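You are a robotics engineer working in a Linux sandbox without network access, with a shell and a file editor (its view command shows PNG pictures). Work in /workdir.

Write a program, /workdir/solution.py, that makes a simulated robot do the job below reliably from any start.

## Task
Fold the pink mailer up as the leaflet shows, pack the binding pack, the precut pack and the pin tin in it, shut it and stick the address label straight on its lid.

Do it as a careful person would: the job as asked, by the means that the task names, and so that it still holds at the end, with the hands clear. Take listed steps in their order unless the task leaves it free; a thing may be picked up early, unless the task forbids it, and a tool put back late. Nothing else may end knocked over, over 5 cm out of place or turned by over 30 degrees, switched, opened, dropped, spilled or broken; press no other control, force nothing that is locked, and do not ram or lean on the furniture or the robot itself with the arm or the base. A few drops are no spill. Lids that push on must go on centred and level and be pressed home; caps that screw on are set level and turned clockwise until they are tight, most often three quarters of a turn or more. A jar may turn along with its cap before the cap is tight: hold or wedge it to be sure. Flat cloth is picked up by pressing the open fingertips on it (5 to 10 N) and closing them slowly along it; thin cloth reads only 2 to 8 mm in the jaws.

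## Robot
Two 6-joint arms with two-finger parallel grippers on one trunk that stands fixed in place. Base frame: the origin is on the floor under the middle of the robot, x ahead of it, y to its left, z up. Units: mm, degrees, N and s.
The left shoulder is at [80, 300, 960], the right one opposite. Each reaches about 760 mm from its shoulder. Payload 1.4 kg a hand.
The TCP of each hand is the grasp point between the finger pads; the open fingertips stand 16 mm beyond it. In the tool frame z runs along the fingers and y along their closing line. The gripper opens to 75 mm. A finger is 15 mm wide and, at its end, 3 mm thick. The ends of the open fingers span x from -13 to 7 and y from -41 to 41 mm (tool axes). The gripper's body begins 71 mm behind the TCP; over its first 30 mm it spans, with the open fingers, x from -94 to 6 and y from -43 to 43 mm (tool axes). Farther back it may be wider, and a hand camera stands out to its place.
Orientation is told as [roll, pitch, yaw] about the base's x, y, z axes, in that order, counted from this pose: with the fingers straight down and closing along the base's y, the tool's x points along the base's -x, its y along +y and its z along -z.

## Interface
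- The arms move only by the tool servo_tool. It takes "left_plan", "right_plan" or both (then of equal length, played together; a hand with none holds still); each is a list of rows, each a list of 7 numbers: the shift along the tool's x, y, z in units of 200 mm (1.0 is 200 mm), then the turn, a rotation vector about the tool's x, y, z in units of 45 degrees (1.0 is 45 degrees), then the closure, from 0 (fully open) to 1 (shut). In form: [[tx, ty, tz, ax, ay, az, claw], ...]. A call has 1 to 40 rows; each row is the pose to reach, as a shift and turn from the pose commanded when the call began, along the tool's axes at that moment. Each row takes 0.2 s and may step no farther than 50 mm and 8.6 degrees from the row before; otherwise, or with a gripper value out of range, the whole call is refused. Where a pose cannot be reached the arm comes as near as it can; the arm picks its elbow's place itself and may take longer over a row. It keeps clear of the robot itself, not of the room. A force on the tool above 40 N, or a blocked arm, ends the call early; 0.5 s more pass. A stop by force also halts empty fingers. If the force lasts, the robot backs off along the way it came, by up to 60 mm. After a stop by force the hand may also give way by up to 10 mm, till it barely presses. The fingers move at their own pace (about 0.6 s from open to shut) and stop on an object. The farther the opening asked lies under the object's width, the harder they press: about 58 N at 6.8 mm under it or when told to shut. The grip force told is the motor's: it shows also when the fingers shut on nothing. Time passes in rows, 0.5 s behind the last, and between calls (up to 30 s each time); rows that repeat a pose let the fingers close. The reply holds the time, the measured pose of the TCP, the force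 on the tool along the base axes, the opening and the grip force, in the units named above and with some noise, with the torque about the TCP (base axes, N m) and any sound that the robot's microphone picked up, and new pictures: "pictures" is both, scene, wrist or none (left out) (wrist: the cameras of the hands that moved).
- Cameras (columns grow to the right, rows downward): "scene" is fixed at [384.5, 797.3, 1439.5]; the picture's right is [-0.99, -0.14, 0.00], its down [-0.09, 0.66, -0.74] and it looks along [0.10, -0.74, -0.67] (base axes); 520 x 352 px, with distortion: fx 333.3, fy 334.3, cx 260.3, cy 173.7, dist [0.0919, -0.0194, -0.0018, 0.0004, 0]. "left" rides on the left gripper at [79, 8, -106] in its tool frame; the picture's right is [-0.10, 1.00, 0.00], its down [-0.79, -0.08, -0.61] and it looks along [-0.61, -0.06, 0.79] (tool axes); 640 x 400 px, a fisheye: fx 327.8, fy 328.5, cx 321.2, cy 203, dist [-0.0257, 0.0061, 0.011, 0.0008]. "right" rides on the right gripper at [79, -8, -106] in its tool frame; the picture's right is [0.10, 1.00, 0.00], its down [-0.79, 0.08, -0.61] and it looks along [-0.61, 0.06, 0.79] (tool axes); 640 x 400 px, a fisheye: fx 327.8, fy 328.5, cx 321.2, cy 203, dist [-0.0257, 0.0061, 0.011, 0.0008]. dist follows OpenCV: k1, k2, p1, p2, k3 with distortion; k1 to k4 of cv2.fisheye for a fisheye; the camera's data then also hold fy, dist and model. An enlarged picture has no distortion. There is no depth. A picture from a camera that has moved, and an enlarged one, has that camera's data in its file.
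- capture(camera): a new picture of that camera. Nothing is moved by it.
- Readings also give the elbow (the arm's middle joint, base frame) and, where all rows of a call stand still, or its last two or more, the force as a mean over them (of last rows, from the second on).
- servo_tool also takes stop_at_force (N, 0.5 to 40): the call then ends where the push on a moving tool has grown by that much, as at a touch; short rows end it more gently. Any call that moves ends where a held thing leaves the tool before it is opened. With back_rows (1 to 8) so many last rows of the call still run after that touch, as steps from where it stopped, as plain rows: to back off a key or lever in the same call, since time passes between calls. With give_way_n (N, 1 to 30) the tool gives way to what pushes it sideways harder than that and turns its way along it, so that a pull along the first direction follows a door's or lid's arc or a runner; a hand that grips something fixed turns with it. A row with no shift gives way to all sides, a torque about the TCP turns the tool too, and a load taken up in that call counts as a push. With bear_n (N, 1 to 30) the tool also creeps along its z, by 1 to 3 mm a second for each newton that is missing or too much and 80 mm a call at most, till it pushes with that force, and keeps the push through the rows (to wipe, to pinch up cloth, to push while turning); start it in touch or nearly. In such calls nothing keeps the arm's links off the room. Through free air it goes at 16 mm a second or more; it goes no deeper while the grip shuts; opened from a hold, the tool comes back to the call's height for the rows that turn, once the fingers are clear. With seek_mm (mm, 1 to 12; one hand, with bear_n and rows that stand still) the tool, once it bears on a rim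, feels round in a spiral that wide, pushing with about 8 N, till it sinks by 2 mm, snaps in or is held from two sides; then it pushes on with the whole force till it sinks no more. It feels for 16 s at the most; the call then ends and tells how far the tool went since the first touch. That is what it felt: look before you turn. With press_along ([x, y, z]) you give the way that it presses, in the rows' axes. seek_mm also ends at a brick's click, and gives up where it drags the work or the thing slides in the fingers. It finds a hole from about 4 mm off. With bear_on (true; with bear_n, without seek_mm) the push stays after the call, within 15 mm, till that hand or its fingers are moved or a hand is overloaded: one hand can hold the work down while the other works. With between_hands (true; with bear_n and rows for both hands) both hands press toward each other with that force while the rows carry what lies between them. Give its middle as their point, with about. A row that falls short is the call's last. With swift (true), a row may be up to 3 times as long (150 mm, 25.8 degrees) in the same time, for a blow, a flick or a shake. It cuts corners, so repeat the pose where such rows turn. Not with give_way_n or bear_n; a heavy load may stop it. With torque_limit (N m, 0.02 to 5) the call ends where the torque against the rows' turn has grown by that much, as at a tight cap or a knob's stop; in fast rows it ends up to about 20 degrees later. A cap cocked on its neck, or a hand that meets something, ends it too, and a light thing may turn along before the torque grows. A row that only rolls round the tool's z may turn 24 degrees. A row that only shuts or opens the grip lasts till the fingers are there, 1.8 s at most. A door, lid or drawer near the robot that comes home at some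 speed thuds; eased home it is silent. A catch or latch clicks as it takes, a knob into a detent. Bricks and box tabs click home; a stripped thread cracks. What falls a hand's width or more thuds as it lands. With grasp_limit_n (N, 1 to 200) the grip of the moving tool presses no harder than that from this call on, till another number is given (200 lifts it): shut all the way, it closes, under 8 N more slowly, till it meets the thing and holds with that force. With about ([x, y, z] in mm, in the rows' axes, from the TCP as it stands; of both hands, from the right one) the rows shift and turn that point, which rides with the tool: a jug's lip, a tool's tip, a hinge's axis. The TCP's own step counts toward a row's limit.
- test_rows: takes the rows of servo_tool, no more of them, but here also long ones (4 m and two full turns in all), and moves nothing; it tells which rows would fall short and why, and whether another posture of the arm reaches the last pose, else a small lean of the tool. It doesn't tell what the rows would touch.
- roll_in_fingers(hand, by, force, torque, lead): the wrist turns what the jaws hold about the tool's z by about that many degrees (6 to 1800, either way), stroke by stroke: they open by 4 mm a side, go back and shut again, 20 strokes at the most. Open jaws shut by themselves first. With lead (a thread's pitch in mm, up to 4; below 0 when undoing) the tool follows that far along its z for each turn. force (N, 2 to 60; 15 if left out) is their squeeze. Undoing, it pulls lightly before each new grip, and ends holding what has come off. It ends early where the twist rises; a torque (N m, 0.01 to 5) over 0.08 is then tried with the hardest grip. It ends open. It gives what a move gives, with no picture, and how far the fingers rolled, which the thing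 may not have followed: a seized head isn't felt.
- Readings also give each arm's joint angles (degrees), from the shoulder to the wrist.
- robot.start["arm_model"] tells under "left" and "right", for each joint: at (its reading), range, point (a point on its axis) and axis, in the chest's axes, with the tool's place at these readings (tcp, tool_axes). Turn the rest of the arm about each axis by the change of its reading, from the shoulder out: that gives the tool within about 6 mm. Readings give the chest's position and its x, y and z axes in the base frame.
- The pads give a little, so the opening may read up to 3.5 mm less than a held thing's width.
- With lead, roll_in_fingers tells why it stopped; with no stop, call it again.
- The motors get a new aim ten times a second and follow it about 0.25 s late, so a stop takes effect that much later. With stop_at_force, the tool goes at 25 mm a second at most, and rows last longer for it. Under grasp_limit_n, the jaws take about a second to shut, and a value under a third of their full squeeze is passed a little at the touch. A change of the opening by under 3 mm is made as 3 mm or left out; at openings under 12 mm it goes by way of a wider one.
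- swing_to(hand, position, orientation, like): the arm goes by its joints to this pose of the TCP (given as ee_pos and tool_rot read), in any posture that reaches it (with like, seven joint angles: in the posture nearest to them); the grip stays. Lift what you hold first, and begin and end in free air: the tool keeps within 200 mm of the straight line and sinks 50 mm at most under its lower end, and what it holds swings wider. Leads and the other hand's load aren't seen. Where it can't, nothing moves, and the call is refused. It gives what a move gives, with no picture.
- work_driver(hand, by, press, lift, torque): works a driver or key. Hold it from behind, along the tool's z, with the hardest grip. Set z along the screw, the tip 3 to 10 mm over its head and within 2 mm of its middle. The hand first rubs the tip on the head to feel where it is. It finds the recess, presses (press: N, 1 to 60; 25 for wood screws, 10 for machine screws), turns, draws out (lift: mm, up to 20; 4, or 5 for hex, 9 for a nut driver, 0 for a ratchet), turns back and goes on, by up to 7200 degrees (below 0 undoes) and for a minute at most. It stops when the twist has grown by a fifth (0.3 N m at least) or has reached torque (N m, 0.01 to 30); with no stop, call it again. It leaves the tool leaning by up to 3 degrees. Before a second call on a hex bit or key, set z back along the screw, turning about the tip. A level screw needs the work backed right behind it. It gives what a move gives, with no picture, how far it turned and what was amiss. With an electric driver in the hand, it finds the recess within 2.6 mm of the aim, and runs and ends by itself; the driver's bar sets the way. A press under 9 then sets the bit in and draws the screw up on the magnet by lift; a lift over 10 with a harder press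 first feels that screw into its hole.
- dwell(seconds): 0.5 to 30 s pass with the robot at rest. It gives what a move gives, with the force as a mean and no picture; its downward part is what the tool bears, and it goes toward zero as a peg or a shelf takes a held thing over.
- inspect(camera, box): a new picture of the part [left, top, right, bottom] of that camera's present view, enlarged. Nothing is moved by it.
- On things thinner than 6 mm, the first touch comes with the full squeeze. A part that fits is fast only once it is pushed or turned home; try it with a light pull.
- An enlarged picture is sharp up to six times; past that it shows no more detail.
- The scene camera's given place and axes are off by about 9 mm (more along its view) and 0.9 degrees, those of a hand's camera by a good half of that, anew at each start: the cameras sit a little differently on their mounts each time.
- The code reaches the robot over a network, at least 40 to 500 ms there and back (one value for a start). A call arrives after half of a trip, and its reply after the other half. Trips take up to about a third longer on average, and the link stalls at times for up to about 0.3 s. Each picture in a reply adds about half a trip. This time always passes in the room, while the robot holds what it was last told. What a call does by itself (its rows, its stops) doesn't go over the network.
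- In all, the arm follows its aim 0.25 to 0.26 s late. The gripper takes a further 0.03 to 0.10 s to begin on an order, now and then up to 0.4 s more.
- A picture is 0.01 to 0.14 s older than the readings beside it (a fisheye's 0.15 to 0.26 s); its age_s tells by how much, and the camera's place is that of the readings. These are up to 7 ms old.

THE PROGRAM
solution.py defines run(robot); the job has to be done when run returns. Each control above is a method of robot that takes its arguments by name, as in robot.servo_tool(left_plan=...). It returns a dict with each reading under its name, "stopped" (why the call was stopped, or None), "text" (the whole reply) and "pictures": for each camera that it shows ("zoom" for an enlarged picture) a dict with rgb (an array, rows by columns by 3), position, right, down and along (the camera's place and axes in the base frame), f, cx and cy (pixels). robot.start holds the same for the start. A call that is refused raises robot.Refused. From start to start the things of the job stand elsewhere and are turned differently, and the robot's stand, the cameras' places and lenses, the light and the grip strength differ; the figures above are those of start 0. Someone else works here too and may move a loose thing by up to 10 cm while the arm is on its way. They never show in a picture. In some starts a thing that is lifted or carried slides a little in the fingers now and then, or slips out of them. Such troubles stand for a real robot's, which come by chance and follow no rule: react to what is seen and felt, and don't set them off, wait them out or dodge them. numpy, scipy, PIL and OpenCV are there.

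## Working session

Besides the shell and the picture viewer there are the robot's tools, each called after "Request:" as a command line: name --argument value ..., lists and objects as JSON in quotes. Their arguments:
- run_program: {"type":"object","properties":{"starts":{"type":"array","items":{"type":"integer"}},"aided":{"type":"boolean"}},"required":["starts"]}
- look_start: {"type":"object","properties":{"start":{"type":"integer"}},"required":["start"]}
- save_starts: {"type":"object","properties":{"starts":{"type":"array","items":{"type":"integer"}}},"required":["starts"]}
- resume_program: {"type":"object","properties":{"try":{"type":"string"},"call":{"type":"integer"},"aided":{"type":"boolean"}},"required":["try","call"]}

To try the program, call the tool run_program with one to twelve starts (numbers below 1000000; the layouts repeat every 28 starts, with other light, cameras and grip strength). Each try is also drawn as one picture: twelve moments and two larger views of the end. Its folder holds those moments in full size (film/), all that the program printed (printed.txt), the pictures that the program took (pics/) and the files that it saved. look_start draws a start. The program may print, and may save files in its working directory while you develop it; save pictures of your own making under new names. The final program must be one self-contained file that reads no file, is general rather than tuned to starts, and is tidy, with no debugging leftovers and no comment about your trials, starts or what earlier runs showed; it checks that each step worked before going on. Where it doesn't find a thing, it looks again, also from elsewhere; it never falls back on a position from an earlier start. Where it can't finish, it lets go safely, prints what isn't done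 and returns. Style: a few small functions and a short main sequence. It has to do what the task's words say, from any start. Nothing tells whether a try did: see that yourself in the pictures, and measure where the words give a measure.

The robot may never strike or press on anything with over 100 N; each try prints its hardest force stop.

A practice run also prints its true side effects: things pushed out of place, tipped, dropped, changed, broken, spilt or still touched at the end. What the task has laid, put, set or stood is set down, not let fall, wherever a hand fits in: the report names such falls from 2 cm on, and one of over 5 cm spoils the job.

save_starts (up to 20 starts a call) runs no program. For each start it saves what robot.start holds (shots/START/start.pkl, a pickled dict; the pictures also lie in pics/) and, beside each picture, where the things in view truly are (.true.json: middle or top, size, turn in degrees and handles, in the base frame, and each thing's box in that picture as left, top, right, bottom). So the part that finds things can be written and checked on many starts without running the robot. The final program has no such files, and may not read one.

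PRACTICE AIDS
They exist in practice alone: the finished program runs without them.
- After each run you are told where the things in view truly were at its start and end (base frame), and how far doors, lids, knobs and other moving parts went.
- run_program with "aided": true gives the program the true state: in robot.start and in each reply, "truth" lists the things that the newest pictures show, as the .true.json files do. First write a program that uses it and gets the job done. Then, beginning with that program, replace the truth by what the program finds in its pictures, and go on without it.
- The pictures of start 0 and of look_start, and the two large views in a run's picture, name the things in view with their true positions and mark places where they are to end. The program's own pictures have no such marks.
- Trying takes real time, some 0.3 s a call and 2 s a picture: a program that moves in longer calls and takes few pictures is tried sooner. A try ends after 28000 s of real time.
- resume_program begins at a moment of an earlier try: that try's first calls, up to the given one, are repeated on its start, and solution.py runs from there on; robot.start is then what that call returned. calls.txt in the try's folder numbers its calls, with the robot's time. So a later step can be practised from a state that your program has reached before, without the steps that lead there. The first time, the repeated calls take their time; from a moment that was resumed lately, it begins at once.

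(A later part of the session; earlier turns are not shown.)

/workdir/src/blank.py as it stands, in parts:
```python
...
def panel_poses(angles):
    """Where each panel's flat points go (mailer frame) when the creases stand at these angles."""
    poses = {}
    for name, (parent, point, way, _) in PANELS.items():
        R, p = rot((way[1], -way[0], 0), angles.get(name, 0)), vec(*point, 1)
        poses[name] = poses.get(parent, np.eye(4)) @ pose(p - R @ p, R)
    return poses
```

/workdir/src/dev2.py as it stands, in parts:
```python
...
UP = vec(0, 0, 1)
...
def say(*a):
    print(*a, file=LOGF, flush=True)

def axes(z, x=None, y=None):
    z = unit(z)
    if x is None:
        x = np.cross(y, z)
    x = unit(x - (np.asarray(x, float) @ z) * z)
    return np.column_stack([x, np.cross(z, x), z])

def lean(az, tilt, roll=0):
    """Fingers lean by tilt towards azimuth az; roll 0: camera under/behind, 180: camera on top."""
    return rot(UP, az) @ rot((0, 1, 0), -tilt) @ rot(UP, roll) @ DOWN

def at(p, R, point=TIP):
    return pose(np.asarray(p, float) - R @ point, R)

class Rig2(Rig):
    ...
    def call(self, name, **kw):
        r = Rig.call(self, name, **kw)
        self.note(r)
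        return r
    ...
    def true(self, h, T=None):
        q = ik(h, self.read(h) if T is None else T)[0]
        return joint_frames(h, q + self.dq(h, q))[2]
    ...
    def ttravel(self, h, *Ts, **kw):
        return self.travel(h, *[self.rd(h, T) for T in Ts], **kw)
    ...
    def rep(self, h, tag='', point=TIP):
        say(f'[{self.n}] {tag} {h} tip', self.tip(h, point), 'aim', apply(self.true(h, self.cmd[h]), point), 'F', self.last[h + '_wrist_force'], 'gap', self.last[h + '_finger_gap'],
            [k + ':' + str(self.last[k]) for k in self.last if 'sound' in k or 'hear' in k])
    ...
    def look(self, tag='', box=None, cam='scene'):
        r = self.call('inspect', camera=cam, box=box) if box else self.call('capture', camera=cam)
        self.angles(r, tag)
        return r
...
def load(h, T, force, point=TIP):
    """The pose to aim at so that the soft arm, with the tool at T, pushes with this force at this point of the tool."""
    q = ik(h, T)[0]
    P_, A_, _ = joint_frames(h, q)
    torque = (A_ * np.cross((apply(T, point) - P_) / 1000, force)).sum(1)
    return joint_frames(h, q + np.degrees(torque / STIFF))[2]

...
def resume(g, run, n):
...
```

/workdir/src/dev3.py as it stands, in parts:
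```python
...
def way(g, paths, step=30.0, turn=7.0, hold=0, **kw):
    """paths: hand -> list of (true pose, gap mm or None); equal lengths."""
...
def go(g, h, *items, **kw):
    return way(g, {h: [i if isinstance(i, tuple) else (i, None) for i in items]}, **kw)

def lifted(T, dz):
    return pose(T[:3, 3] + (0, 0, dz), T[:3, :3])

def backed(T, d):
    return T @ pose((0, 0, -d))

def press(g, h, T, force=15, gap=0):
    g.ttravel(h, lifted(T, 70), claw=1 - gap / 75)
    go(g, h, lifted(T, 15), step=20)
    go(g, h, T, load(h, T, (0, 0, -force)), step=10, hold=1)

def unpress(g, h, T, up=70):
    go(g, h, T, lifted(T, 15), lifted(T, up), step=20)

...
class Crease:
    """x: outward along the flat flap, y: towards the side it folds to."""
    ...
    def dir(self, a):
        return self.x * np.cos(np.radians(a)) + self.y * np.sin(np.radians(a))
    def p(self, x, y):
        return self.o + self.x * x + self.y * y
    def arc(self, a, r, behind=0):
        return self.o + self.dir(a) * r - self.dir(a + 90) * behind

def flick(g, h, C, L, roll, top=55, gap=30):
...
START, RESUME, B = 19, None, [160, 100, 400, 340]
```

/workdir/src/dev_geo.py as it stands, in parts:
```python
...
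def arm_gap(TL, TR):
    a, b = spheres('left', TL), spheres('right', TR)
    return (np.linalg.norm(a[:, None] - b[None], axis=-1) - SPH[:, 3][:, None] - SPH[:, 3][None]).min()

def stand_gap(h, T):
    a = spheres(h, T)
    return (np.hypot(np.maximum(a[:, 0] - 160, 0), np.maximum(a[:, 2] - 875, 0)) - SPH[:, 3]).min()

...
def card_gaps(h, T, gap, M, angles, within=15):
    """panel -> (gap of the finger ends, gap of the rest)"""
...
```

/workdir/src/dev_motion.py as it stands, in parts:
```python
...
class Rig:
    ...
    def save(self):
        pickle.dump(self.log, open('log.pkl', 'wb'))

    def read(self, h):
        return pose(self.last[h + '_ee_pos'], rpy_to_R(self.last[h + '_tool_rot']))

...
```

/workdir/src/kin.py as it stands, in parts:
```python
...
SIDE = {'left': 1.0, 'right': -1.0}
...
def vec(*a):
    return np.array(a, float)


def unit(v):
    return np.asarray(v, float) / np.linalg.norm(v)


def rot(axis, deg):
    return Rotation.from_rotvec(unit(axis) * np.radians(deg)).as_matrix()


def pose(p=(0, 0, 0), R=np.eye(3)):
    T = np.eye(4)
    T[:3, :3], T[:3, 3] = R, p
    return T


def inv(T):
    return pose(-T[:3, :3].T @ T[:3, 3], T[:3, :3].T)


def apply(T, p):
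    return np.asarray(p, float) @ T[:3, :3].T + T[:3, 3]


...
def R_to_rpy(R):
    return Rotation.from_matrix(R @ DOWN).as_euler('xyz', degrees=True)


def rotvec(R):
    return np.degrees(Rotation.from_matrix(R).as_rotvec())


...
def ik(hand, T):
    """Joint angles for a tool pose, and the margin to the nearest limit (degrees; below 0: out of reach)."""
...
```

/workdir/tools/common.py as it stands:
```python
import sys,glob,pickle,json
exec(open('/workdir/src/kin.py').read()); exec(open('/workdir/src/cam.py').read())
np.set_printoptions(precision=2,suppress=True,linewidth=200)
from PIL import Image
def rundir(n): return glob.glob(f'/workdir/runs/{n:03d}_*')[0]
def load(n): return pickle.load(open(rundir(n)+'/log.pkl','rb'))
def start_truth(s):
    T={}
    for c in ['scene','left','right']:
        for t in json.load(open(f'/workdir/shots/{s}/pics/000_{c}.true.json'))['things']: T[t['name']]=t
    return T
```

View /workdir/start0/pics/000_scene.png

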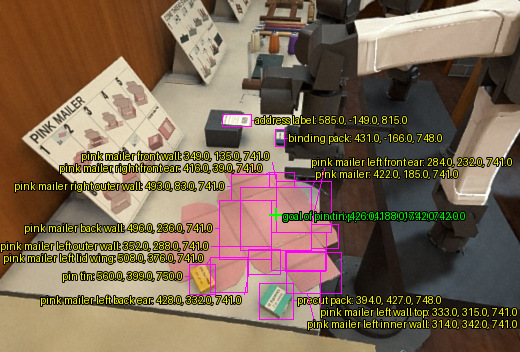

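```bash
cd /workdir && python3 -c "
import json
d=json.load(open('shots/19/pics/000_scene.true.json'))
print(d.keys())
for t in d['things']: print(t)
" | cut -c1-420; ls view | head -50; cat tools/lp.py; cat runs/021_start19/out.txt
```

```text
dict_keys(['time_s', 'things'])
{'name': 'pink mailer', 'centre': [411.0, 90.0, 741.0], 'size': [186.0, 117.0, 2.0], 'yaw': -89.0, 'tilt': 0, 'foot_top_z': [740.0, 742.0], 'box': [254, 182, 323, 235]}
{'name': 'binding pack', 'centre': [485.0, -311.0, 748.0], 'size': [80.0, 40.0, 16.0], 'yaw': 176.0, 'tilt': 0, 'foot_top_z': [740.0, 756.0], 'box': [319, 132, 331, 142]}
{'name': 'pink mailer inside', 'top': [415.0, 90.0, 742.0], 'size': [147.0, 91.0], 'yaw': -89.0}
{'name': 'precut pack', 'centre': [427.0, 412.0, 748.0], 'size': [52.0, 52.0, 17.0], 'yaw': -58.0, 'tilt': 0, 'foot_top_z': [740.0, 757.0], 'box': [202, 277, 230, 306]}
{'name': 'pin tin', 'centre': [625.0, 305.0, 748.0], 'size': [60.0, 36.0, 16.0], 'yaw': 48.0, 'tilt': 0, 'foot_top_z': [740.0, 756.0], 'box': [160, 217, 188, 236]}
{'name': 'address label', 'centre': [595.0, -123.0, 815.0], 'size': [60.0, 90.0, 0.0], 'yaw': -109.0, 'tilt': 0, 'foot_top_z': [814.0, 816.0], 'box': [250, 126, 282, 139]}
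{'name': 'pink mailer left front ear', 'centre': [321.0, 205.0, 741.0], 'handles': [[325.0, 226.0, 741.0]], 'moves': 'turns', 'axis': [1.0, 0.01, 0.0], 'pivot': [319.0, 179.0, 741.0], 'now': -0.0, 'shut_open': [90.0, 0.0], 'box': [291, 234, 322, 256]}
{'name': 'pink mailer right front ear', 'centre': [324.0, -28.0, 741.0], 'handles': [[328.0, -49.0, 741.0]], 'moves': 'turns', 'axis': [-1.0, -0.01, 0.0], 'pivot': [322.0, -2.0, 741.0], 'now': -0.0, 'shut_open': [90.0, 0.0], 'box': [324, 184, 347, 200]}
{'name': 'pink mailer left outer wall', 'centre': [409.0, 214.0, 741.0], 'moves': 'turns', 'axis': [1.0, 0.01, 0.0], 'pivot': [409.0, 183.0, 741.0], 'now': -0.0, 'shut_open': [90.0, 0.0], 'box': [242, 220, 298, 253]}
{'name': 'pink mailer left wall top', 'centre': [409.0, 247.0, 741.0], 'moves': 'turns', 'axis': [1.0, 0.01, 0.0], 'pivot': [409.0, 245.0, 741.0], 'now': 0.0, 'shut_open': [90.0, 0.0], 'box': [242, 235, 286, 253]}
{'name': 'pink mailer right wall top', 'centre': [413.0, -68.0, 741.0], 'moves': 'turns', 'axis': [-1.0, -0.01, 0.0], 'pivot': [413.0, -66.0, 741.0], 'now': 0.0, 'shut_open': [90.0, 0.0], 'box': [303, 174, 330, 182]}
{'name': 'pink mailer right inner wall', 'centre': [413.0, -101.0, 741.0], 'handles': [[413.0, -124.0, 741.0]], 'moves': 'turns', 'axis': [-1.0, -0.01, 0.0], 'pivot': [413.0, -70.0, 741.0], 'now': 0.0, 'shut_open': [90.0, 0.0], 'box': [303, 162, 335, 182]}
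{'name': 'pink mailer front wall', 'centre': [321.0, 88.0, 741.0], 'moves': 'turns', 'axis': [-0.01, 1.0, 0.0], 'pivot': [352.0, 89.0, 741.0], 'now': 0.0, 'shut_open': [90.0, 0.0], 'box': [298, 194, 345, 244]}
{'name': 'pink mailer right outer wall', 'centre': [412.0, -35.0, 741.0], 'moves': 'turns', 'axis': [-1.0, -0.01, 0.0], 'pivot': [412.0, -4.0, 741.0], 'now': -0.0, 'shut_open': [90.0, 0.0], 'box': [285, 173, 331, 194]}
{'name': 'pink mailer left inner wall', 'centre': [408.0, 280.0, 741.0], 'handles': [[408.0, 303.0, 741.0]], 'moves': 'turns', 'axis': [1.0, 0.01, 0.0], 'pivot': [409.0, 250.0, 741.0], 'now': 0.0, 'shut_open': [90.0, 0.0], 'box': [230, 237, 285, 272]}
{'name': 'pink mailer left back ear', 'centre': [497.0, 208.0, 741.0], 'handles': [[493.0, 228.0, 741.0]], 'moves': 'turns', 'axis': [1.0, 0.01, 0.0], 'pivot': [499.0, 182.0, 741.0], 'now': 0.0, 'shut_open': [90.0, 0.0], 'box': [228, 212, 254, 232]}
a.png
b.png
m1.png
m2.png
# montage of logged pictures: lp.py RUN cols scale n1 n2 ... (call numbers; ranges a-b)
import sys,pickle,glob
from PIL import Image, ImageDraw
run=glob.glob(f'/workdir/runs/{int(sys.argv[1]):03d}_*')[0] if sys.argv[1].isdigit() else (sorted(glob.glob('/workdir/runs/*'))[-1] if sys.argv[1]=='last' else sys.argv[1])
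cols=int(sys.argv[2]);sc=float(sys.argv[3])
want=[]
for a in sys.argv[4:]:
    if '-' in a: x,y=a.split('-');want+=list(range(int(x),int(y)+1))
    else: want.append(int(a))
L=pickle.load(open(run+'/log.pkl','rb'))
ims=[]
for e in L:
    if want and e[0] not in want: continue
    for c,p in (e[3].get('pictures') or {}).items():
        i=Image.fromarray(p['rgb'])
        if c in('left','right') or (c=='zoom' and e[2].get('camera')!='scene'): i=i.rotate(180)
        s=sc*min(640/i.width,400/i.height)
        i=i.resize((int(i.width*s),int(i.height*s)),Image.LANCZOS)
        ImageDraw.Draw(i).text((3,3),f'{e[0]} {c}',fill=(255,255,0));ims.append(i)
w=max(i.width for i in ims);h=max(i.height for i in ims)
M=Image.new('RGB',(w*min(cols,len(ims)),h*((len(ims)+cols-1)//cols)))
for k,i in enumerate(ims): M.paste(i,((k%cols)*w,(k//cols)*h))
M.save('/workdir/view/a.png');print(len(ims),M.size)
[5] pressed [([411.0, 90.0, 741.0], -89.0, 0)] {}
[6] slid left tip [284.2 113.7 743.7] aim [263.9 116.3 734.7] F [1.3, 1.2, 3.3] gap 0.0 []
   wanted [283. 118. 742.]
[6] slid right tip [515.3 -58.8 742.7] aim [514.6 -55.  726.8] F [0.7, -0.6, 4.9] gap 0.0 []
   wanted [517. -58. 742.]
[10] moved [([384.0, 28.0, 741.0], -24.0, 0)] {'right front ear': 0.6, 'right outer wall': -0.1, 'right wall top': 0.7, 'lid': 0.1, 'left back ear': -0.2}
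[13]  right tip [371.8  -2.6 746.4] aim [333.3 -43.8 679.7] F [-2.4, -2.3, 17.7] gap 0.0 []
[14] held [([384.0, 28.0, 741.0], -24.0, 0)] {'front wall': 0.3, 'right front ear': 0.6, 'left outer wall': 0.2, 'right outer wall': 0.1, 'right wall top': 0.7, 'right back ear': 0.4}
[18] pushed left tip [500.4 289.4 739.6] aim [480.8 255.9 733.9] F [6.5, 5.4, 0.5] gap 30.4 []
[19] up left tip [499.1 286.3 773.4] aim [477.9 249.8 773.7] F [3.2, 7.0, -0.3] gap 30.8 []
[20] flick [([384.0, 28.0, 741.0], -24.0, 0)] {'tuck flap': 4.4, 'front wall': 0.3, 'lid': 7.5, 'right front ear': 0.5, 'left outer wall': 0.2, 'right outer wall': 0.1, 'back wall': 1.9, 'right lid wing': 0.6}
[22] off [([384.0, 28.0, 741.0], -24.0, 0)] {'front wall': 0.3, 'tuck flap': 0.6, 'right front ear': 0.5, 'left outer wall': 0.2, 'lid': 0.2, 'right wall top': 0.7}
  UNREACH left [-14.2  90.1  13.8 103.8  49.1 -38.7] -23.82123734378291
ABORT
```

```bash
cd /workdir
cat exp/e12.py exp/e13.py; for r in runs/01[6-9]* runs/020*; do echo == $r; cut -c1-230 $r/out.txt | tail -12; done
```

```text
def run(robot):
    g = Rig2(robot, 19); resume(g, 17, 21)
    B = [190, 150, 350, 310]
    try:
        M = g.M(); W = lambda *p: apply(M, p); D = lambda *p: M[:3, :3] @ vec(*p)
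        az = g.parts['pink mailer']['yaw'] + 90
        gap, u, L = 30, -25, 61.3
        Rl = lambda t: lean(az, t, -90)
        e = low_point(Rl(20), gap)
        def A(a, r, t, pt):
            return at(W(u, -58.5 - r * np.cos(np.radians(a)), 1 + r * np.sin(np.radians(a))), Rl(t), pt)
        g.tgo('left', A(30, 52, 20, e), A(45, 48, 22, e), A(60, 44, 22, e), A(68, 42, 22, e), step=8, hold=2); g.rep('left', '', e); g.look('', None, 'left')
        g.tgo('left', A(68, 42, 22, TIP), claw=1, hold=4); g.rep('left'); g.look('gripped', None, 'left')
        R = lean(90, 35, -45)
        g.tgo('right', at(W(0, 20, 5), R), at(W(0, 20, 30), R), at(W(150, 20, 120), R)); g.look('alone', B)
        for top in (90, 105, 120, 135):
            g.tgo('left', *[A(a, 42, 90 - a, TIP) for a in np.linspace(top - 22, top, 5)], hold=3); g.rep('left'); g.look(f'at {top}', B)
            g.tgo('left', A(top - 24, 42, 90 - top + 24, TIP), hold=1)
            g.tgo('left', A(top - 24, 42, 90 - top + 24, TIP), claw=0.6, hold=4); g.look('free', None, 'left')
            g.tgo('left', A(top - 24, 42, 90 - top + 24, TIP), claw=1, hold=4)
        g.tgo('left', A(111, 42, -21, TIP), claw=0.6, hold=4); g.call('dwell', seconds=30); g.look('30 s', B)
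    finally:
        g.save()
def run(robot):
    g = Rig2(robot, 19); resume(g, 18, 54)
    B = [190, 150, 350, 310]
    try:
        M = g.M(); W = lambda *p: apply(M, p); D = lambda *p: M[:3, :3] @ vec(*p)
        az = g.parts['pink mailer']['yaw'] + 90
        Rl = lean(az, 30, -90)
        u = -35
        g.tgo('left', at(W(u, -60, 100), lean(az, 0, -90)), at(W(u, -140, 100), Rl), claw=1)
        R = lean(80, 40, -45)
        g.ttravel('right', at(W(0, 30, 80), R), claw=1)
        H = at(W(0, 30, 3), R)
        g.tgo('right', at(W(0, 30, 15), R), H, load('right', H, (0, 0, -15)), step=10, hold=1); g.rep('right')
        def A(a, r, f=0):
            c, s = np.cos(np.radians(a)), np.sin(np.radians(a))
            return load('left', at(W(u, -58.5 - r * c - 4 * s, 1 + r * s - 4 * c), Rl), D(0, f * s, f * c))
        g.tgo('left', at(W(u, -130, 15), Rl), A(25, 42), A(40, 42), step=12)
        a0 = 40
        for top, wait in ((110, 0), (110, 30), (135, 0), (155, 0), (178, 0), (178, 30)):
            g.tgo('left', *[A(a, 42, 1) for a in np.linspace(a0, top, 12)], hold=2); g.rep('left'); g.look(f'at {top}', B)
            if wait: g.call('dwell', seconds=wait); g.rep('left')
            g.tgo('left', *[A(a, 42) for a in np.linspace(top, 40, 12)], hold=2); g.look('free', B)
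        g.call('dwell', seconds=30); g.look('30 s', B)
    finally:
        g.save()
== runs/016_start19
   local [ -25.4 -100.    26. ]
[13]  [([418.0, 99.0, 741.0], -89.0, 0)] {}
[14] (-92, 34) left tip [317.4 114.  771.9] aim [318.6 113.4 773.9] F [0.1, -0.2, -0.9] gap 29.6 []
   local [-25.6 -93.1  31.9]
[15]  [([418.0, 99.0, 741.0], -89.0, 0)] {}
[16] (-84, 38) left tip [324.8 114.4 775.9] aim [326.6 113.5 777.9] F [1.5, -0.3, -0.7] gap 29.6 []
   local [-25.9 -85.7  35.9]
[17]  [([418.0, 99.0, 741.0], -89.0, 0)] {}
[18] (-73, 40) left tip [335.1 113.7 778.7] aim [337.6 113.7 779.9] F [-0.6, 1.0, -0.3] gap 29.6 []
   local [-25.  -75.5  38.7]
[19]  [([418.0, 99.0, 741.0], -89.0, 0)] {}
[20]  [([418.0, 99.0, 741.0], -89.0, 0)] {}
== runs/017_start19
[12] off [([415.0, 89.0, 741.0], -90.0, 0)] {'front wall': 12.6}
[14] before [([415.0, 89.0, 741.0], -90.0, 0)] {'front wall': 11.4}
[15] (-105, 10) left tip [300.7 113.1 750. ] aim [305.6 113.1 749.9] F [-1.0, -0.7, 0.1] gap 29.6 []
   local [ -25.1 -109.9   10. ]
[16]  [([415.0, 89.0, 741.0], -90.0, 0)] {'front wall': 11.5}
[17] (-85, 25) left tip [303.4 113.4 756.4] aim [325.6 113.5 764.9] F [-4.5, -0.8, -0.2] gap 30.0 []
   local [ -25.3 -107.1   16.4]
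[18]  [([415.0, 89.0, 741.0], -90.0, 0)] {'front wall': 18.3}
[19] (-73, 38) left tip [308.7 114.2 766.8] aim [337.6 113.7 777.9] F [-6.5, -1.5, 0.8] gap 30.0 []
   local [ -25.9 -101.8   26.8]
[20]  [([415.0, 89.0, 741.0], -91.0, 0)] {'front wall': 29.6}
[21]  [([415.0, 89.0, 741.0], -91.0, 0)] {'front wall': 29.6}
== runs/018_start19
[35] at 105 [([441.0, 89.0, 741.0], -91.0, 0)] {'front wall': 81.4, 'left outer wall': 0.2, 'right back ear': 0.1}
[38] free [([441.0, 89.0, 741.0], -91.0, 0)] {'front wall': 44.1, 'left outer wall': 0.2, 'right back ear': 0.1}
[40]  left tip [374.9 115.2 780.1] aim [374.9 115.2 780.1] F [2.3, -1.7, -0.5] gap 0.0 []
[41] at 120 [([444.0, 89.0, 741.0], -91.0, 0)] {'front wall': 44.1, 'left outer wall': 0.2, 'right back ear': 0.1}
[44] free [([441.0, 89.0, 741.0], -91.0, 0)] {'front wall': 42.6, 'left outer wall': 0.2, 'right back ear': 0.1}
  UNREACH left [ 28.8  72.8  41.4  96.6  74.9 -66.4] -8.577965512763
  UNREACH left [ 27.8  88.3  13.8 114.2  73.3 -68.7] -26.24597945643461
  UNREACH left [ 27.   90.4  13.8 117.8  71.9 -70.9] -29.763253134846877
[46]  left tip [373.8 116.5 776.8] aim [373.8 116.5 776.8] F [-2.0, 1.7, 1.1] gap 0.0 []
[47] at 135 [([441.0, 89.0, 741.0], -91.0, 0)] {'front wall': 42.6, 'left outer wall': 0.2, 'right back ear': 0.1}
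[50] free [([441.0, 89.0, 741.0], -91.0, 0)] {'front wall': 42.6, 'left outer wall': 0.2, 'right back ear': 0.1}
[54] 30 s [([441.0, 89.0, 741.0], -91.0, 0)] {'front wall': 42.6, 'left outer wall': 0.2, 'right back ear': 0.1}
== runs/019_start19
[71] free [([441.0, 89.0, 741.0], -91.0, 0)] {'front wall': 73.5, 'right back ear': 0.1, 'left outer wall': 0.2, 'right front ear': -12.7, 'left back ear': 0.5}
[72]  left tip [406.1 126.7 760.4] aim [418.6 124.6 760.5] F [-5.7, 0.4, 6.1] gap 0.0 []
[73] at 155 [([441.0, 89.0, 741.0], -91.0, 0)] {'front wall': 142.4, 'left front ear': -8.9, 'right back ear': 0.1, 'right front ear': -56.4, 'left back ear': 0.5}
[75] free [([441.0, 89.0, 741.0], -91.0, 0)] {'front wall': 81.6, 'left front ear': -0.7, 'right back ear': 0.1, 'right front ear': -27.4, 'left back ear': 0.5}
[76]  left tip [415.1 125.4 756.3] aim [421.8 125.1 743. ] F [-7.8, 0.3, 12.1] gap 0.0 []
[77] at 178 [([441.0, 89.0, 741.0], -91.0, 0)] {'front wall': 158.3, 'left front ear': -56.2, 'left outer wall': 0.1, 'right front ear': -57.6, 'right outer wall': 0.1, 'right back ear': 0.1, 'left back ear': 0.5}
[79] free [([441.0, 89.0, 741.0], -91.0, 0)] {'front wall': 151.0, 'left front ear': -43.7, 'right outer wall': 0.1, 'right front ear': -49.3, 'right back ear': 0.1, 'left outer wall': 0.1, 'left back ear': 0.5, 'lid': -0.1}
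[80]  left tip [418.1 124.2 754.5] aim [421.8 125.1 743. ] F [-7.6, 1.0, 11.2] gap 0.0 []
[81] at 178 [([442.0, 89.0, 741.0], -91.0, 0)] {'front wall': 162.6, 'left front ear': -72.8, 'left outer wall': 0.1, 'right front ear': -72.8, 'right outer wall': 0.1, 'right back ear': 0.1, 'left back ear': 0.5}
[82]  left tip [418.6 124.2 754.2] aim [421.8 125.1 743. ] F [-7.0, 1.2, 11.3] gap 0.0 []
[84] free [([442.0, 89.0, 741.0], -91.0, 0)] {'front wall': 151.3, 'left front ear': -47.6, 'right outer wall': 0.1, 'right front ear': -50.4, 'right back ear': 0.1, 'left outer wall': 0.1, 'left back ear': 0.5, 'lid': -0.1}
[86] 30 s [([442.0, 90.0, 741.0], -91.0, 0)] {'front wall': 151.1, 'left front ear': -47.3, 'right outer wall': 0.1, 'right front ear': -50.3, 'right back ear': 0.1, 'left outer wall': 0.1, 'left back ear': 0.4, 'lid': -0.1}
== runs/020_start19
[38] 142 [([356.0, 62.0, 741.0], -77.0, 0)] {'left lid wing': 0.1}
  UNREACH left [ 29.4  82.2  19.6 100.   71.9 -52.1] -11.950383405540947
  UNREACH left [ 28.2  85.5  13.8 106.   70.1 -54.3] -18.03103225405107
  UNREACH left [ 27.   86.2  13.8 109.1  68.6 -56.6] -21.07131713154763
  UNREACH left [ 25.9  87.   13.8 112.   67.1 -58.9] -27.82961047223847
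  UNREACH left [ 24.8  88.   13.8 115.   65.9 -61.3] -36.39074932608321
  UNREACH left [ 23.8  89.2  13.8 117.8  64.7 -63.7] -44.88179919728191
  UNREACH left [ 22.9  90.5  13.8 120.6  63.8 -66. ] -53.21207893389089
  UNREACH left [ 22.1  92.   13.8 123.2  62.9 -68.4] -61.29563763821295
  UNREACH left [ 21.4  93.5  13.8 125.9  62.2 -70.7] -69.05241696849868
  STOPPED None ['left hand out of reach, approached as far as the arm can: row 2 (row 2: joint 4 at its end (1 is at the shoulder); short by 25.0 mm and 2.0 degrees)']
[41] free [([356.0, 62.0, 741.0], -77.0, 0)] {'left lid wing': 0.1}
```

```bash
cd /workdir && cat > src/dev4.py <<'E'

# ---- believed state + dry run ----
class Box:
    M = None
    angles = {}
    def W(self, *p): return apply(self.M, p)
    def D(self, *p): return self.M[:3, :3] @ vec(*p)
    @property
    def yaw(self): return np.degrees(np.arctan2(self.M[1, 0], self.M[0, 0]))
    def F(self, name, **over): return self.M @ panel_poses({**self.angles, **over})[name]
box = Box()
NAMES = {'front wall': 'front', 'back wall': 'back', 'tuck flap': 'tuck', 'lid': 'lid'}
for s_ in ('left', 'right'):
    NAMES.update({s_ + ' outer wall': s_ + ' outer', s_ + ' wall top': s_ + ' top', s_ + ' inner wall': s_ + ' inner', s_ + ' front ear': s_ + ' front ear', s_ + ' back ear': s_ + ' back ear', s_ + ' lid wing': s_ + ' wing'})
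DRY = False

def MM(x, y, yaw): return pose((x, y, 740), rot(UP, yaw))

def sync(g):
    box.M = g.M(); box.angles = {NAMES[k]: t['now'] for k, t in g.parts.items() if k in NAMES}

def observe(g, tag='', cam='scene', **expect):
    if DRY:
        box.angles = {**box.angles, **{k.replace('_', ' '): v for k, v in expect.items()}}
        return
    r = g.call('inspect', camera='scene', box=B) if cam == 'scene' else g.call('capture', camera=cam)
    sync(g)
    m = g.parts['pink mailer']
    seen = {NAMES.get(t['name'][12:]) for t in r.get('truth') or []}
    short = lambda k: ''.join(w[0] for w in k.split()) if ' ' in k else k
    say(f'[{g.n}] {tag}', [int(c) for c in m['centre']], int(m['yaw']), 'tilt', m['tilt'], ' '.join(f'{short(k)}{"" if k in seen else "?"}={v:.0f}' for k, v in box.angles.items() if abs(v) > 1.5))

def hold_pose(F, point, into, flip=1):
    """Tool pose with the jaws about a panel (frame F, flat coordinates), tip at point, pointing along into."""
    return at(apply(F, (*point, 1)), F[:3, :3] @ axes(vec(*into, 0), y=vec(0, 0, flip)))

def about(p, axis, deg):
    R = rot(axis, deg)
    return pose(p - R @ p, R)

def gaps(g, h, tag='', **over):
    if DRY: say('   gaps', tag, h, card_gaps(h, g.true(h, g.cmd[h]), 75 * (1 - g.claw[h]), box.M, {**box.angles, **{k.replace('_', ' '): v for k, v in over.items()}}))

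class Fake:
    def __init__(self, start): self.start = start; self.g = None
    def reply(self):
        r = dict(self.start, stopped=None, pictures={}, truth=[])
        for h in SIDE:
            r[h + '_ee_pos'] = self.g.cmd[h][:3, 3]; r[h + '_tool_rot'] = R_to_rpy(self.g.cmd[h][:3, :3])
        return r
    def servo_tool(self, **kw):
        Ts = {}
        n = max(len(kw.get(h + '_plan', [])) for h in SIDE)
        for h in SIDE:
            rows = [pose(vec(*r[:3]) * 200, Rotation.from_rotvec(np.radians(vec(*r[3:6]) * 45)).as_matrix()) for r in kw.get(h + '_plan', [])]
            Ts[h] = [self.g.cmd[h] @ inv(rows[-1]) @ D for D in rows] if rows else [self.g.cmd[h]] * n
        s = ''
        for h in SIDE:
            if h + '_plan' in kw:
                q, m = min((ik(h, T) for T in Ts[h]), key=lambda e: e[1]); st = min(stand_gap(h, T) for T in Ts[h])
                if m < 7: s += f' {h} ik {m:.0f} q={np.round(q)}'
                if st < 20: s += f' {h} stand {st:.0f}'
        ag = min(arm_gap(a, b) for a, b in zip(Ts['left'], Ts['right']))
        if ag < 20: s += f' arms {ag:.0f}'
        if s: say(f'   !! [{self.g.n}] line {[f.lineno for f in __import__("traceback").extract_stack() if f.filename == "EXP"]}' + s)
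        return self.reply()
    def __getattr__(self, name): return lambda **kw: self.reply()

def run(robot):
    g = Rig2(robot, START)
    if isinstance(robot, Fake): robot.g = g
    if RESUME: resume(g, *RESUME)
    if 'pink mailer' in g.parts: sync(g)
    try:
        main(g)
    except Abort:
        say('ABORT')
    finally:
        if not DRY: g.save()
E
cat > tools/x.sh <<'E'
#!/bin/bash
# build solution.py from the dev parts + experiment(s), and dry-run it
cd /workdir; tools/mk.sh src/kin.py src/cam.py src/blank.py src/dev_geo.py src/dev_motion.py src/dev2.py src/dev3.py src/dev4.py "$@"
mkdir -p /tmp/dry; cd /tmp/dry; python3 /workdir/tools/dry.py "$@"
E
cat > tools/dry.py <<'E'
import sys, pickle, json
for f in ['kin','cam','blank','dev_geo','dev_motion','dev2','dev3','dev4']: exec(open(f'/workdir/src/{f}.py').read())
for f in sys.argv[1:]: exec(compile(open('/workdir/' + f).read(), 'EXP', 'exec'))
DRY = True
Rig2.rep = lambda *a, **k: None
Rig2.look = lambda *a, **k: None
st = pickle.load(open(f'/workdir/shots/{START}/start.pkl', 'rb'))
T = {}
for c in ['scene', 'left', 'right']:
    for t in json.load(open(f'/workdir/shots/{START}/pics/000_{c}.true.json'))['things']: T[t['name']] = t
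st['truth'] = list(T.values())
run(Fake(st)); print(open('out.txt').read())
E
cat > exp/steps.py <<'E'
def plough(g, h, C, a0, a1, R, r=42, force=lambda a: 0.5 + a / 100, behind=4, **kw):
    Rf = R if callable(R) else lambda a: R
    return go(g, h, *[load(h, at(C.arc(a, r, behind), Rf(a)), force(a) * C.dir(a + 90)) for a in np.linspace(a0, a1, int(abs(a1 - a0) / 8) + 2)], **kw)

def front_wall(g):
    H = at(box.W(15, 40, 3), lean(box.yaw + 180, 35, 0))
    press(g, 'right', H); observe(g, 'held')
    C = Crease(box.M, 'front', -35)
    flick(g, 'left', C, 61.3, -90); observe(g, 'flicked', front=11)
    C = Crease(box.M, 'front', -35); R = lean(C.az, 40, -90)
    go(g, 'left', (at(C.p(78, 25), R), 0), at(C.p(72, 3), R), at(C.p(52, 3), R), step=10, hold=1); g.rep('left'); observe(g, 'under')
    Ra = lambda a: lean(C.az, np.interp(a, (30, 90), (40, 28)), -90)
    plough(g, 'left', C, 15, 142, Ra, hold=2); g.rep('left'); observe(g, 'over', front=140); gaps(g, 'left'); gaps(g, 'right')
    g.call('dwell', seconds=30); g.call('dwell', seconds=30); observe(g, 'dwelt')
    plough(g, 'left', C, 140, 65, Ra, force=lambda a: 0); go(g, 'left', at(C.p(40, 110), Ra(90)))
    unpress(g, 'right', H, 100); observe(g, 'free', front=85)

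def take_front(g, h, u, slant, flip):
    T = hold_pose(box.F('front'), (u, -92), (np.sin(np.radians(slant)), np.cos(np.radians(slant))), flip)
    g.ttravel(h, backed(T, 60), claw=0.6)
    go(g, h, T, step=15, hold=1); go(g, h, (T, 0), hold=4); g.rep(h, 'grip'); gaps(g, h)
    return inv(box.M) @ T

def carry(g, h, G, M1, **kw):
    M0 = box.M; turn = rotvec(M1[:3, :3] @ M0[:3, :3].T)[2]
    go(g, h, *[pose(M0[:3, 3] + (M1[:3, 3] - M0[:3, 3]) * t, rot(UP, turn * t) @ M0[:3, :3]) @ G for t in np.linspace(0.1, 1, 10)], hold=2, **kw)
    box.M = M1
E
cat > exp/e15.py <<'E'
def main(g):
    front_wall(g)
    g.ttravel('left', at((380, 330, 900), lean(-90, 20, 60)))
    G = take_front(g, 'right', 40, -15, 1)
    carry(g, 'right', G, MM(400, 70, -55)); observe(g, 'carried')
    roll = about(vec(140, 0, 0), (0, 1, 0), 15)
    go(g, 'right', box.M @ roll @ G, step=10, hold=2); M = box.M; observe(g, 'rolled'); g.look('', None, 'left')
E
tools/x.sh exp/steps.py exp/e15.py
```

```text
   !! [7] line [2, 9] arms 18
   !! [8] line [2, 9] arms 20
   !! [10] line [2, 11] left stand -25
   !! [11] line [2, 13, 3] left stand 7
   gaps  left {'front': (0, 29)}
   gaps  right {'base': (25, 0), 'front': (54, 0), 'back': (52, 7), 'right outer': (43, 0), 'right top': (85, 10), 'right inner': (89, 0), 'right front ear': (64, 0), 'right back ear': (66, 10), 'table': (-68, -40)}
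   !! [17] line [3] arms 18
  UNREACH right [ 41.6  24.8 109.9  31.7  81.8 130.9] -12.899602511111283
ABORT
```

```bash
cd /workdir && cat tools/tops.py && python3 - <<'E'
exec(open('/workdir/tools/common.py').read())
for s in range(28):
    T=start_truth(s)
    f=lambda n:(tuple(int(c) for c in T[n]['centre'][:2]),int(T[n]['yaw'])) if n in T else None
    print(s,f('pink mailer'),'B',f('binding pack'),'P',f('precut pack'),'T',f('pin tin'),'L',f('address label'))
E
python3 tools/tops.py 0 12
```

```text
exec(open('/workdir/tools/common.py').read())
import sys
ims=[]
for s in range(int(sys.argv[1]),int(sys.argv[2])):
    st=pickle.load(open(f'shots/{s}/start.pkl','rb'))
    v=View(st['pictures']['scene'])
    X,Y=np.meshgrid(np.arange(900,100,-3.2),np.arange(600,-600,-3.2),indexing='ij')
    uv=v.project(np.stack([X,Y,X*0+740],-1))
    im=v.sample(v.rgb,uv).copy()
    px=lambda x,y:(int((600-y)/3.2),int((900-x)/3.2))
    for x in range(200,900,200): cv2.line(im,px(x,600),px(x,-600),(0,255,255),1); 
    for y in range(-400,500,200): cv2.line(im,px(900,y),px(100,y),(0,255,255) if y else (255,255,0),1)
    cv2.putText(im,str(s),(3,14),0,.5,(255,255,0),2)
    ims.append(im)
while len(ims)%4: ims.append(ims[0]*0)
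cv2.imwrite('view/a.png',np.vstack([np.hstack(ims[i:i+4]) for i in range(0,len(ims),4)])[...,::-1])
0 ((422, 185), -55) B ((431, -166), -86) P ((394, 427), -115) T ((560, 399), 129) L ((585, -149), -86)
1 ((480, 1), 49) B ((279, -338), 44) P ((478, 221), -22) T ((502, 303), -93) L ((484, -406), -124)
2 ((444, 93), -124) B ((422, -274), 105) P ((611, 369), -4) T ((495, 356), 121) L ((644, -234), -81)
3 ((418, 45), -67) B ((386, -327), -99) P ((388, 339), -50) T ((493, 286), -81) L ((609, -232), -79)
4 ((437, 52), -52) B ((590, -334), -160) P ((613, 144), -99) T ((562, 261), 102) L ((694, -376), -89)
5 ((442, -127), -95) B ((499, -459), 156) P ((550, 180), -150) T ((643, 91), 71) L ((668, -369), -89)
6 ((416, -35), -96) B ((692, -236), 172) P ((578, 164), 55) T ((446, 248), 6) L ((584, -418), -53)
7 ((409, 27), -96) B ((378, -269), -110) P ((617, 316), -100) T ((555, 191), 94) L ((594, -274), -126)
8 ((487, 9), 42) B ((484, -243), 89) P ((506, 271), -34) T ((510, 362), 30) L ((612, -223), -60)
9 ((302, 57), -106) B ((380, -232), -132) P ((236, 280), 64) T ((336, 408), -98) L ((502, -260), -116)
10 ((383, -60), -122) B ((276, -255), 96) P ((306, 237), -13) T ((412, 251), 76) L ((492, -374), -116)
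11 ((426, 197), -119) B ((483, -181), -104) P ((360, 398), 22) T ((560, 390), -129) L ((600, -227), -83)
12 ((424, 82), -65) B ((395, -293), 133) P ((433, 389), -154) T ((606, 345), 151) L ((552, -227), -129)
13 ((466, 172), -97) B ((446, -148), -121) P ((662, 370), 3) T ((565, 466), -163) L ((631, -138), -84)
14 ((495, 171), -156) B ((400, -237), 116) P ((354, 319), -120) T ((478, 367), -148) L ((523, -287), -94)
15 ((451, -2), -79) B ((588, -312), -131) P ((455, 288), -24) T ((690, 262), 166) L ((687, -320), -77)
16 ((490, 19), 142) B ((330, -349), 116) P ((334, 248), -123) T ((481, 239), 22) L ((592, -363), -122)
17 ((456, 154), -102) B ((488, -304), 107) P ((680, 253), -51) T ((621, 365), 104) L ((702, -219), -57)
18 ((417, -24), -108) B ((514, -300), 110) P ((312, 255), 119) T ((404, 249), -178) L ((615, -317), -85)
19 ((411, 90), -89) B ((485, -311), 176) P ((427, 412), -58) T ((625, 305), 48) L ((595, -123), -109)
20 ((447, -48), -58) B ((345, -317), 28) P ((384, 217), -15) T ((476, 208), -159) L ((465, -429), -64)
21 ((380, 23), -72) B ((491, -290), 175) P ((364, 417), -139) T ((412, 329), 108) L ((601, -290), -66)
22 ((410, 107), -94) B ((388, -349), -93) P ((647, 327), -62) T ((411, 309), -84) L ((641, -188), -118)
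23 ((380, -40), -61) B ((382, -390), -20) P ((306, 197), 76) T ((533, 89), -92) L ((494, -436), -64)
24 ((418, -95), -96) B ((470, -377), 119) P ((350, 247), -153) T ((545, 120), 16) L ((575, -387), -123)
25 ((512, 158), 133) B ((526, -164), -35) P ((539, 403), -169) T ((719, 289), 127) L ((703, -185), -96)
26 ((325, 30), -82) B ((300, -320), -119) P ((403, 320), -30) T ((500, 272), 75) L ((511, -244), -81)
27 ((421, -76), -65) B ((416, -397), 78) P ((631, 191), -82) T ((471, 300), 11) L ((595, -379), -84)
```

View /workdir/view/a.png

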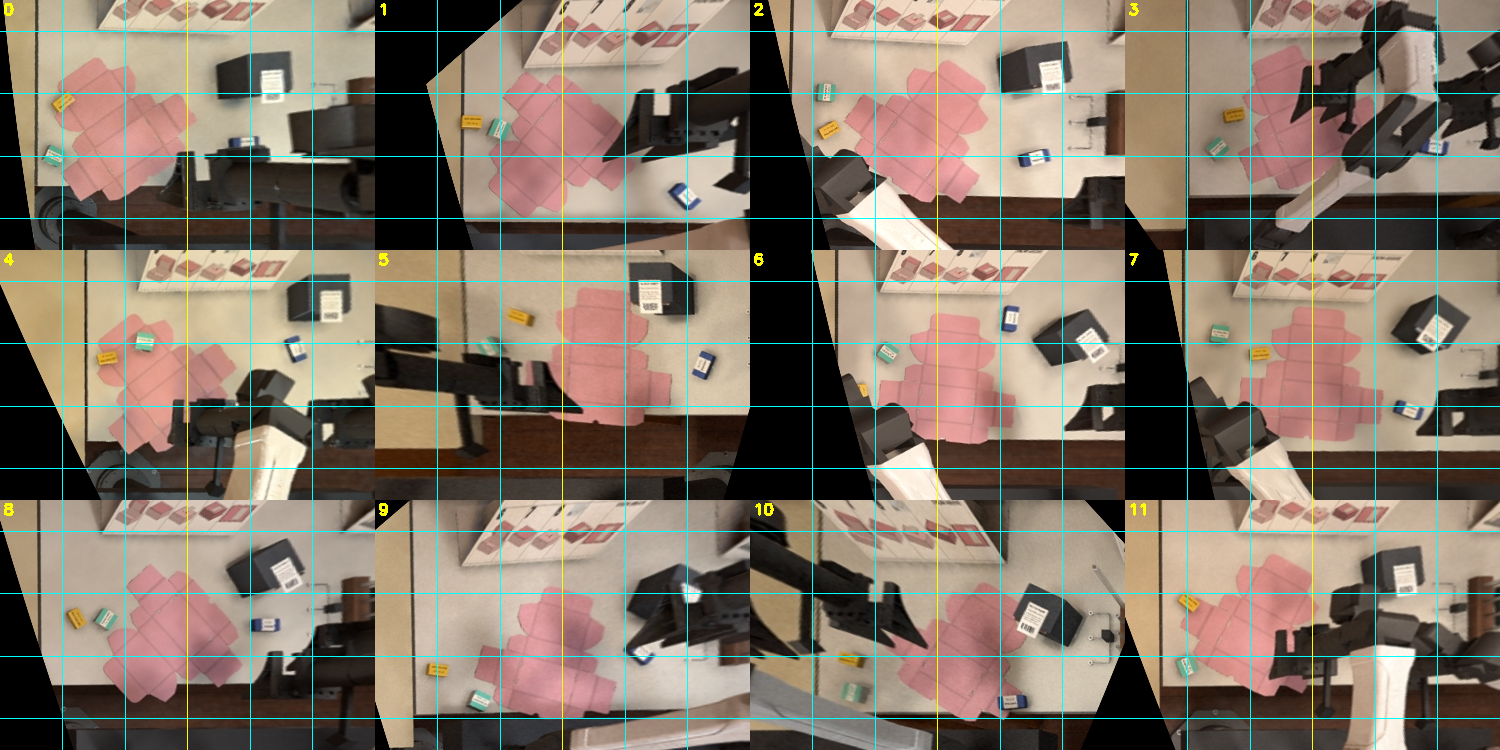

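```bash
cd /workdir && cat > exp/steps.py <<'E'
EDGE = 280
SPOTS = [(s * u, v) for s in (1, -1) for u, v in ((124, 0), (115, 86), (115, -86), (110, 185), (50, -90), (50, 180), (60, 0))]

def between(M0, M1, t, centre=(0, 0, 0)):
    turn = rotvec(M1[:3, :3] @ M0[:3, :3].T)[2]
    c0, c1 = apply(M0, centre), apply(M1, centre)
    return pose(c0 + (c1 - c0) * t, rot(UP, turn * t) @ M0[:3, :3]) @ pose(-np.array(centre, float))

def slide_step(g, M1, force=6, mu=0.5):
    Ms = [between(box.M, M1, t, (0, 55, 0)) for t in np.linspace(0, 1, 11)]
    R = {h: lean(-50 * SIDE[h], 20) for h in SIDE}
    tracks = [[apply(M, (*s, 2)) for M in Ms] for s in SPOTS]
    good = {h: [t for t in tracks if min(p[0] for p in t) > EDGE + 35 and min(ik(h, at(p, R[h]))[1] for p in t[::5]) > 12] for h in SIDE}
    a, b = max(((a, b) for a in good['left'] for b in good['right']), key=lambda ab: min(p[1] - q[1] for p, q in zip(*ab)))
    Ts = {h: [at(p, R[h]) for p in t] for h, t in (('left', a), ('right', b))}
    say('  spots', apply(inv(box.M), a[0]), apply(inv(box.M), b[0]))
    for h in SIDE: g.ttravel(h, lifted(Ts[h][0], 60), claw=1)
    way(g, {h: [(lifted(Ts[h][0], 15), 0)] for h in SIDE}, step=20)
    way(g, {h: [(Ts[h][0], 0), (load(h, Ts[h][0], (0, 0, -force)), 0)] for h in SIDE}, step=10, hold=1)
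    way(g, {h: [(load(h, b, unit(b[:3, 3] - a[:3, 3]) * mu * force + (0, 0, -force)), 0) for a, b in zip(Ts[h], Ts[h][1:])] for h in SIDE}, step=20, hold=1)
    way(g, {h: [(load(h, Ts[h][-1], (0, 0, -force)), 0), (Ts[h][-1], 0), (lifted(Ts[h][-1], 15), 0), (lifted(Ts[h][-1], 70), 0)] for h in SIDE}, step=20)
    box.M = M1

def plough(g, h, C, a0, a1, R, r=42, force=lambda a: 0.5 + a / 100, behind=4, **kw):
    Rf = R if callable(R) else lambda a: R
    return go(g, h, *[load(h, at(C.arc(a, r, behind), Rf(a)), force(a) * C.dir(a + 90)) for a in np.linspace(a0, a1, int(abs(a1 - a0) / 8) + 2)], **kw)

def front_wall(g):
    H = at(box.W(-25, 40, 3), lean(box.yaw, 38, 0))
    press(g, 'left', H); observe(g, 'held')
    C = Crease(box.M, 'front', 35)
    flick(g, 'right', C, 61.3, 90); observe(g, 'flicked', front=11)
    C = Crease(box.M, 'front', 25); R = lean(C.az + 25, 42, 65)
    go(g, 'right', (at(C.p(78, 25), R), 0), at(C.p(72, 3), R), at(C.p(52, 3), R), step=10, hold=1); g.rep('right'); observe(g, 'under'); gaps(g, 'right')
    Ra = lambda a: lean(C.az + 25, np.interp(a, (30, 90), (42, 28)), 65)
    plough(g, 'right', C, 15, 142, Ra, hold=2); g.rep('right'); observe(g, 'over', front=140); gaps(g, 'right')
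    if DRY: say(card_gaps('left', H, 0, box.M, box.angles))
    g.call('dwell', seconds=30); g.call('dwell', seconds=30); observe(g, 'dwelt')
    plough(g, 'right', C, 140, 65, Ra, force=lambda a: 0); go(g, 'right', at(C.p(40, 110), Ra(90)))
    unpress(g, 'left', H, 100); observe(g, 'free', front=85)

def take_front(g, h, u, slant, flip):
    T = hold_pose(box.F('front'), (u, -92), (np.sin(np.radians(slant)), np.cos(np.radians(slant))), flip)
    g.ttravel(h, backed(T, 60), claw=0.6)
    go(g, h, T, step=15, hold=1); go(g, h, (T, 0), hold=4); g.rep(h, 'grip'); gaps(g, h)
    return inv(box.M) @ T

def carry(g, h, G, M1, **kw):
    go(g, h, *[between(box.M, M1, t) @ G for t in np.linspace(0.1, 1, 10)], hold=2, **kw)
    box.M = M1
E
cat > exp/e15.py <<'E'
def main(g):
    slide_step(g, MM(410, 50, -55)); observe(g, 'slid')
    front_wall(g)
    g.ttravel('left', at((380, 330, 900), lean(-90, 20, 60)))
    G = take_front(g, 'right', 40, -15, -1)
    carry(g, 'right', G, MM(410, 50, -55)); observe(g, 'carried')
    roll = about(vec(140, 0, 0), (0, 1, 0), 15)
    go(g, 'right', box.M @ roll @ G, step=10, hold=2); M = box.M; observe(g, 'rolled'); g.look('', None, 'left')
E
tools/x.sh exp/steps.py exp/e15.py
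```

```text
  spots [-124.    0.    2.] [115. -86.   2.]
   gaps  right {'front': (0, 16), 'table': (0, 19)}
   gaps  right {'front': (0, 26)}
{'base': (0, 22), 'back': (13, 23), 'table': (0, 24)}
   gaps  right {'front': (0, 0)}
```

Request:
run_program --starts '[19]' --aided true

```text
start 19: the program ran to its end; ended at 117 s after 32 calls; force stops 0; side effects: none; picture: runs/022_start19/film.png
truly, at the start (base frame, mm): pink mailer middle [411.0, 90.0, 741.0], turned -89.0 degrees; binding pack middle [485.0, -311.0, 748.0], turned 176.0 degrees; pink mailer inside top [415.0, 90.0, 742.0], turned -89.0 degrees; precut pack middle [427.0, 412.0, 748.0], turned -58.0 degrees; pin tin middle [625.0, 305.0, 748.0], turned 48.0 degrees; address label middle [595.0, -123.0, 815.0], turned -109.0 degrees; pink mailer left front ear middle [321.0, 205.0, 741.0], turned to -0.0 degrees (shut 90.0, open 0.0); pink mailer right front ear middle [324.0, -28.0, 741.0], turned to -0.0 degrees (shut 90.0, open 0.0); pink mailer left outer wall middle [409.0, 214.0, 741.0], turned to -0.0 degrees (shut 90.0, open 0.0); pink mailer left wall top middle [409.0, 247.0, 741.0], turned to 0.0 degrees (shut 90.0, open 0.0); pink mailer right wall top middle [413.0, -68.0, 741.0], turned to 0.0 degrees (shut 90.0, open 0.0); pink mailer right inner wall middle [413.0, -101.0, 741.0], turned to 0.0 degrees (shut 90.0, open 0.0); pink mailer front wall middle [321.0, 88.0, 741.0], turned to 0.0 degrees (shut 90.0, open 0.0); pink mailer right outer wall middle [412.0, -35.0, 741.0], turned to -0.0 degrees (shut 90.0, open 0.0); pink mailer left inner wall middle [408.0, 280.0, 741.0], turned to 0.0 degrees (shut 90.0, open 0.0); pink mailer left back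 ear middle [497.0, 208.0, 741.0], turned to 0.0 degrees (shut 90.0, open 0.0)
truly, at the end (base frame, mm): pink mailer middle [405.0, 46.0, 741.0], turned -66.0 degrees; binding pack middle [485.0, -311.0, 748.0], turned 176.0 degrees; pink mailer inside top [409.0, 47.0, 742.0], turned -66.0 degrees; precut pack middle [427.0, 412.0, 748.0], turned -58.0 degrees; pin tin middle [625.0, 305.0, 748.0], turned 48.0 degrees; address label middle [595.0, -123.0, 815.0], turned -109.0 degrees; pink mailer front wall middle [324.0, 9.0, 741.0], turned to 0.0 degrees (shut 90.0, open 0.0); pink mailer right front ear middle [372.0, -97.0, 741.0], turned to 0.0 degrees (shut 90.0, open 0.0); pink mailer left front ear middle [277.0, 116.0, 741.0], turned to 0.0 degrees (shut 90.0, open 0.0); pink mailer right outer wall middle [456.0, -68.0, 741.0], turned to 0.0 degrees (shut 90.0, open 0.0); pink mailer right wall top middle [469.0, -99.0, 741.0], turned to -0.0 degrees (shut 90.0, open 0.0); pink mailer left inner wall middle [327.0, 220.0, 741.0], turned to -0.0 degrees (shut 90.0, open 0.0); pink mailer left outer wall middle [354.0, 159.0, 741.0], turned to 0.0 degrees (shut 90.0, open 0.0); pink mailer right inner wall middle [483.0, -129.0, 741.0], turned to -0.0 degrees (shut 90.0, open 0.0); pink mailer left wall top middle [341.0, 190.0, 741.0], turned to 0.1 degrees (shut 90.0, open 0.0); pink mailer back wall middle [487.0, 82.0, 741.0], turned to -0.0 degrees (shut 90.0, open 0.0)
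truly, parts that move: pink mailer left front ear turns from 90 (shut) to 0 (open) degrees: -0 at the start, -0 to -0 on the way, 0 at the end; pink mailer right front ear turns from 90 (shut) to 0 (open) degrees: -0 at the start, -0 to -0 on the way, 0 at the end; pink mailer left outer wall turns from 90 (shut) to 0 (open) degrees: -0 at the start, -0 to -0 on the way, 0 at the end; pink mailer left wall top turns from 90 (shut) to 0 (open) degrees: 0 at the start, 0 to 0.1 on the way, 0.1 at the end; pink mailer right wall top turns from 90 (shut) to 0 (open) degrees: 0 at the start, 0 to 0 on the way, -0 at the end; pink mailer right inner wall turns from 90 (shut) to 0 (open) degrees: 0 at the start, 0 to 0 on the way, -0 at the end; pink mailer front wall turns from 90 (shut) to 0 (open) degrees: 0 at the start, 0 to 0 on the way, 0 at the end; pink mailer right outer wall turns from 90 (shut) to 0 (open) degrees: -0 at the start, -0 to -0 on the way, 0 at the end
```

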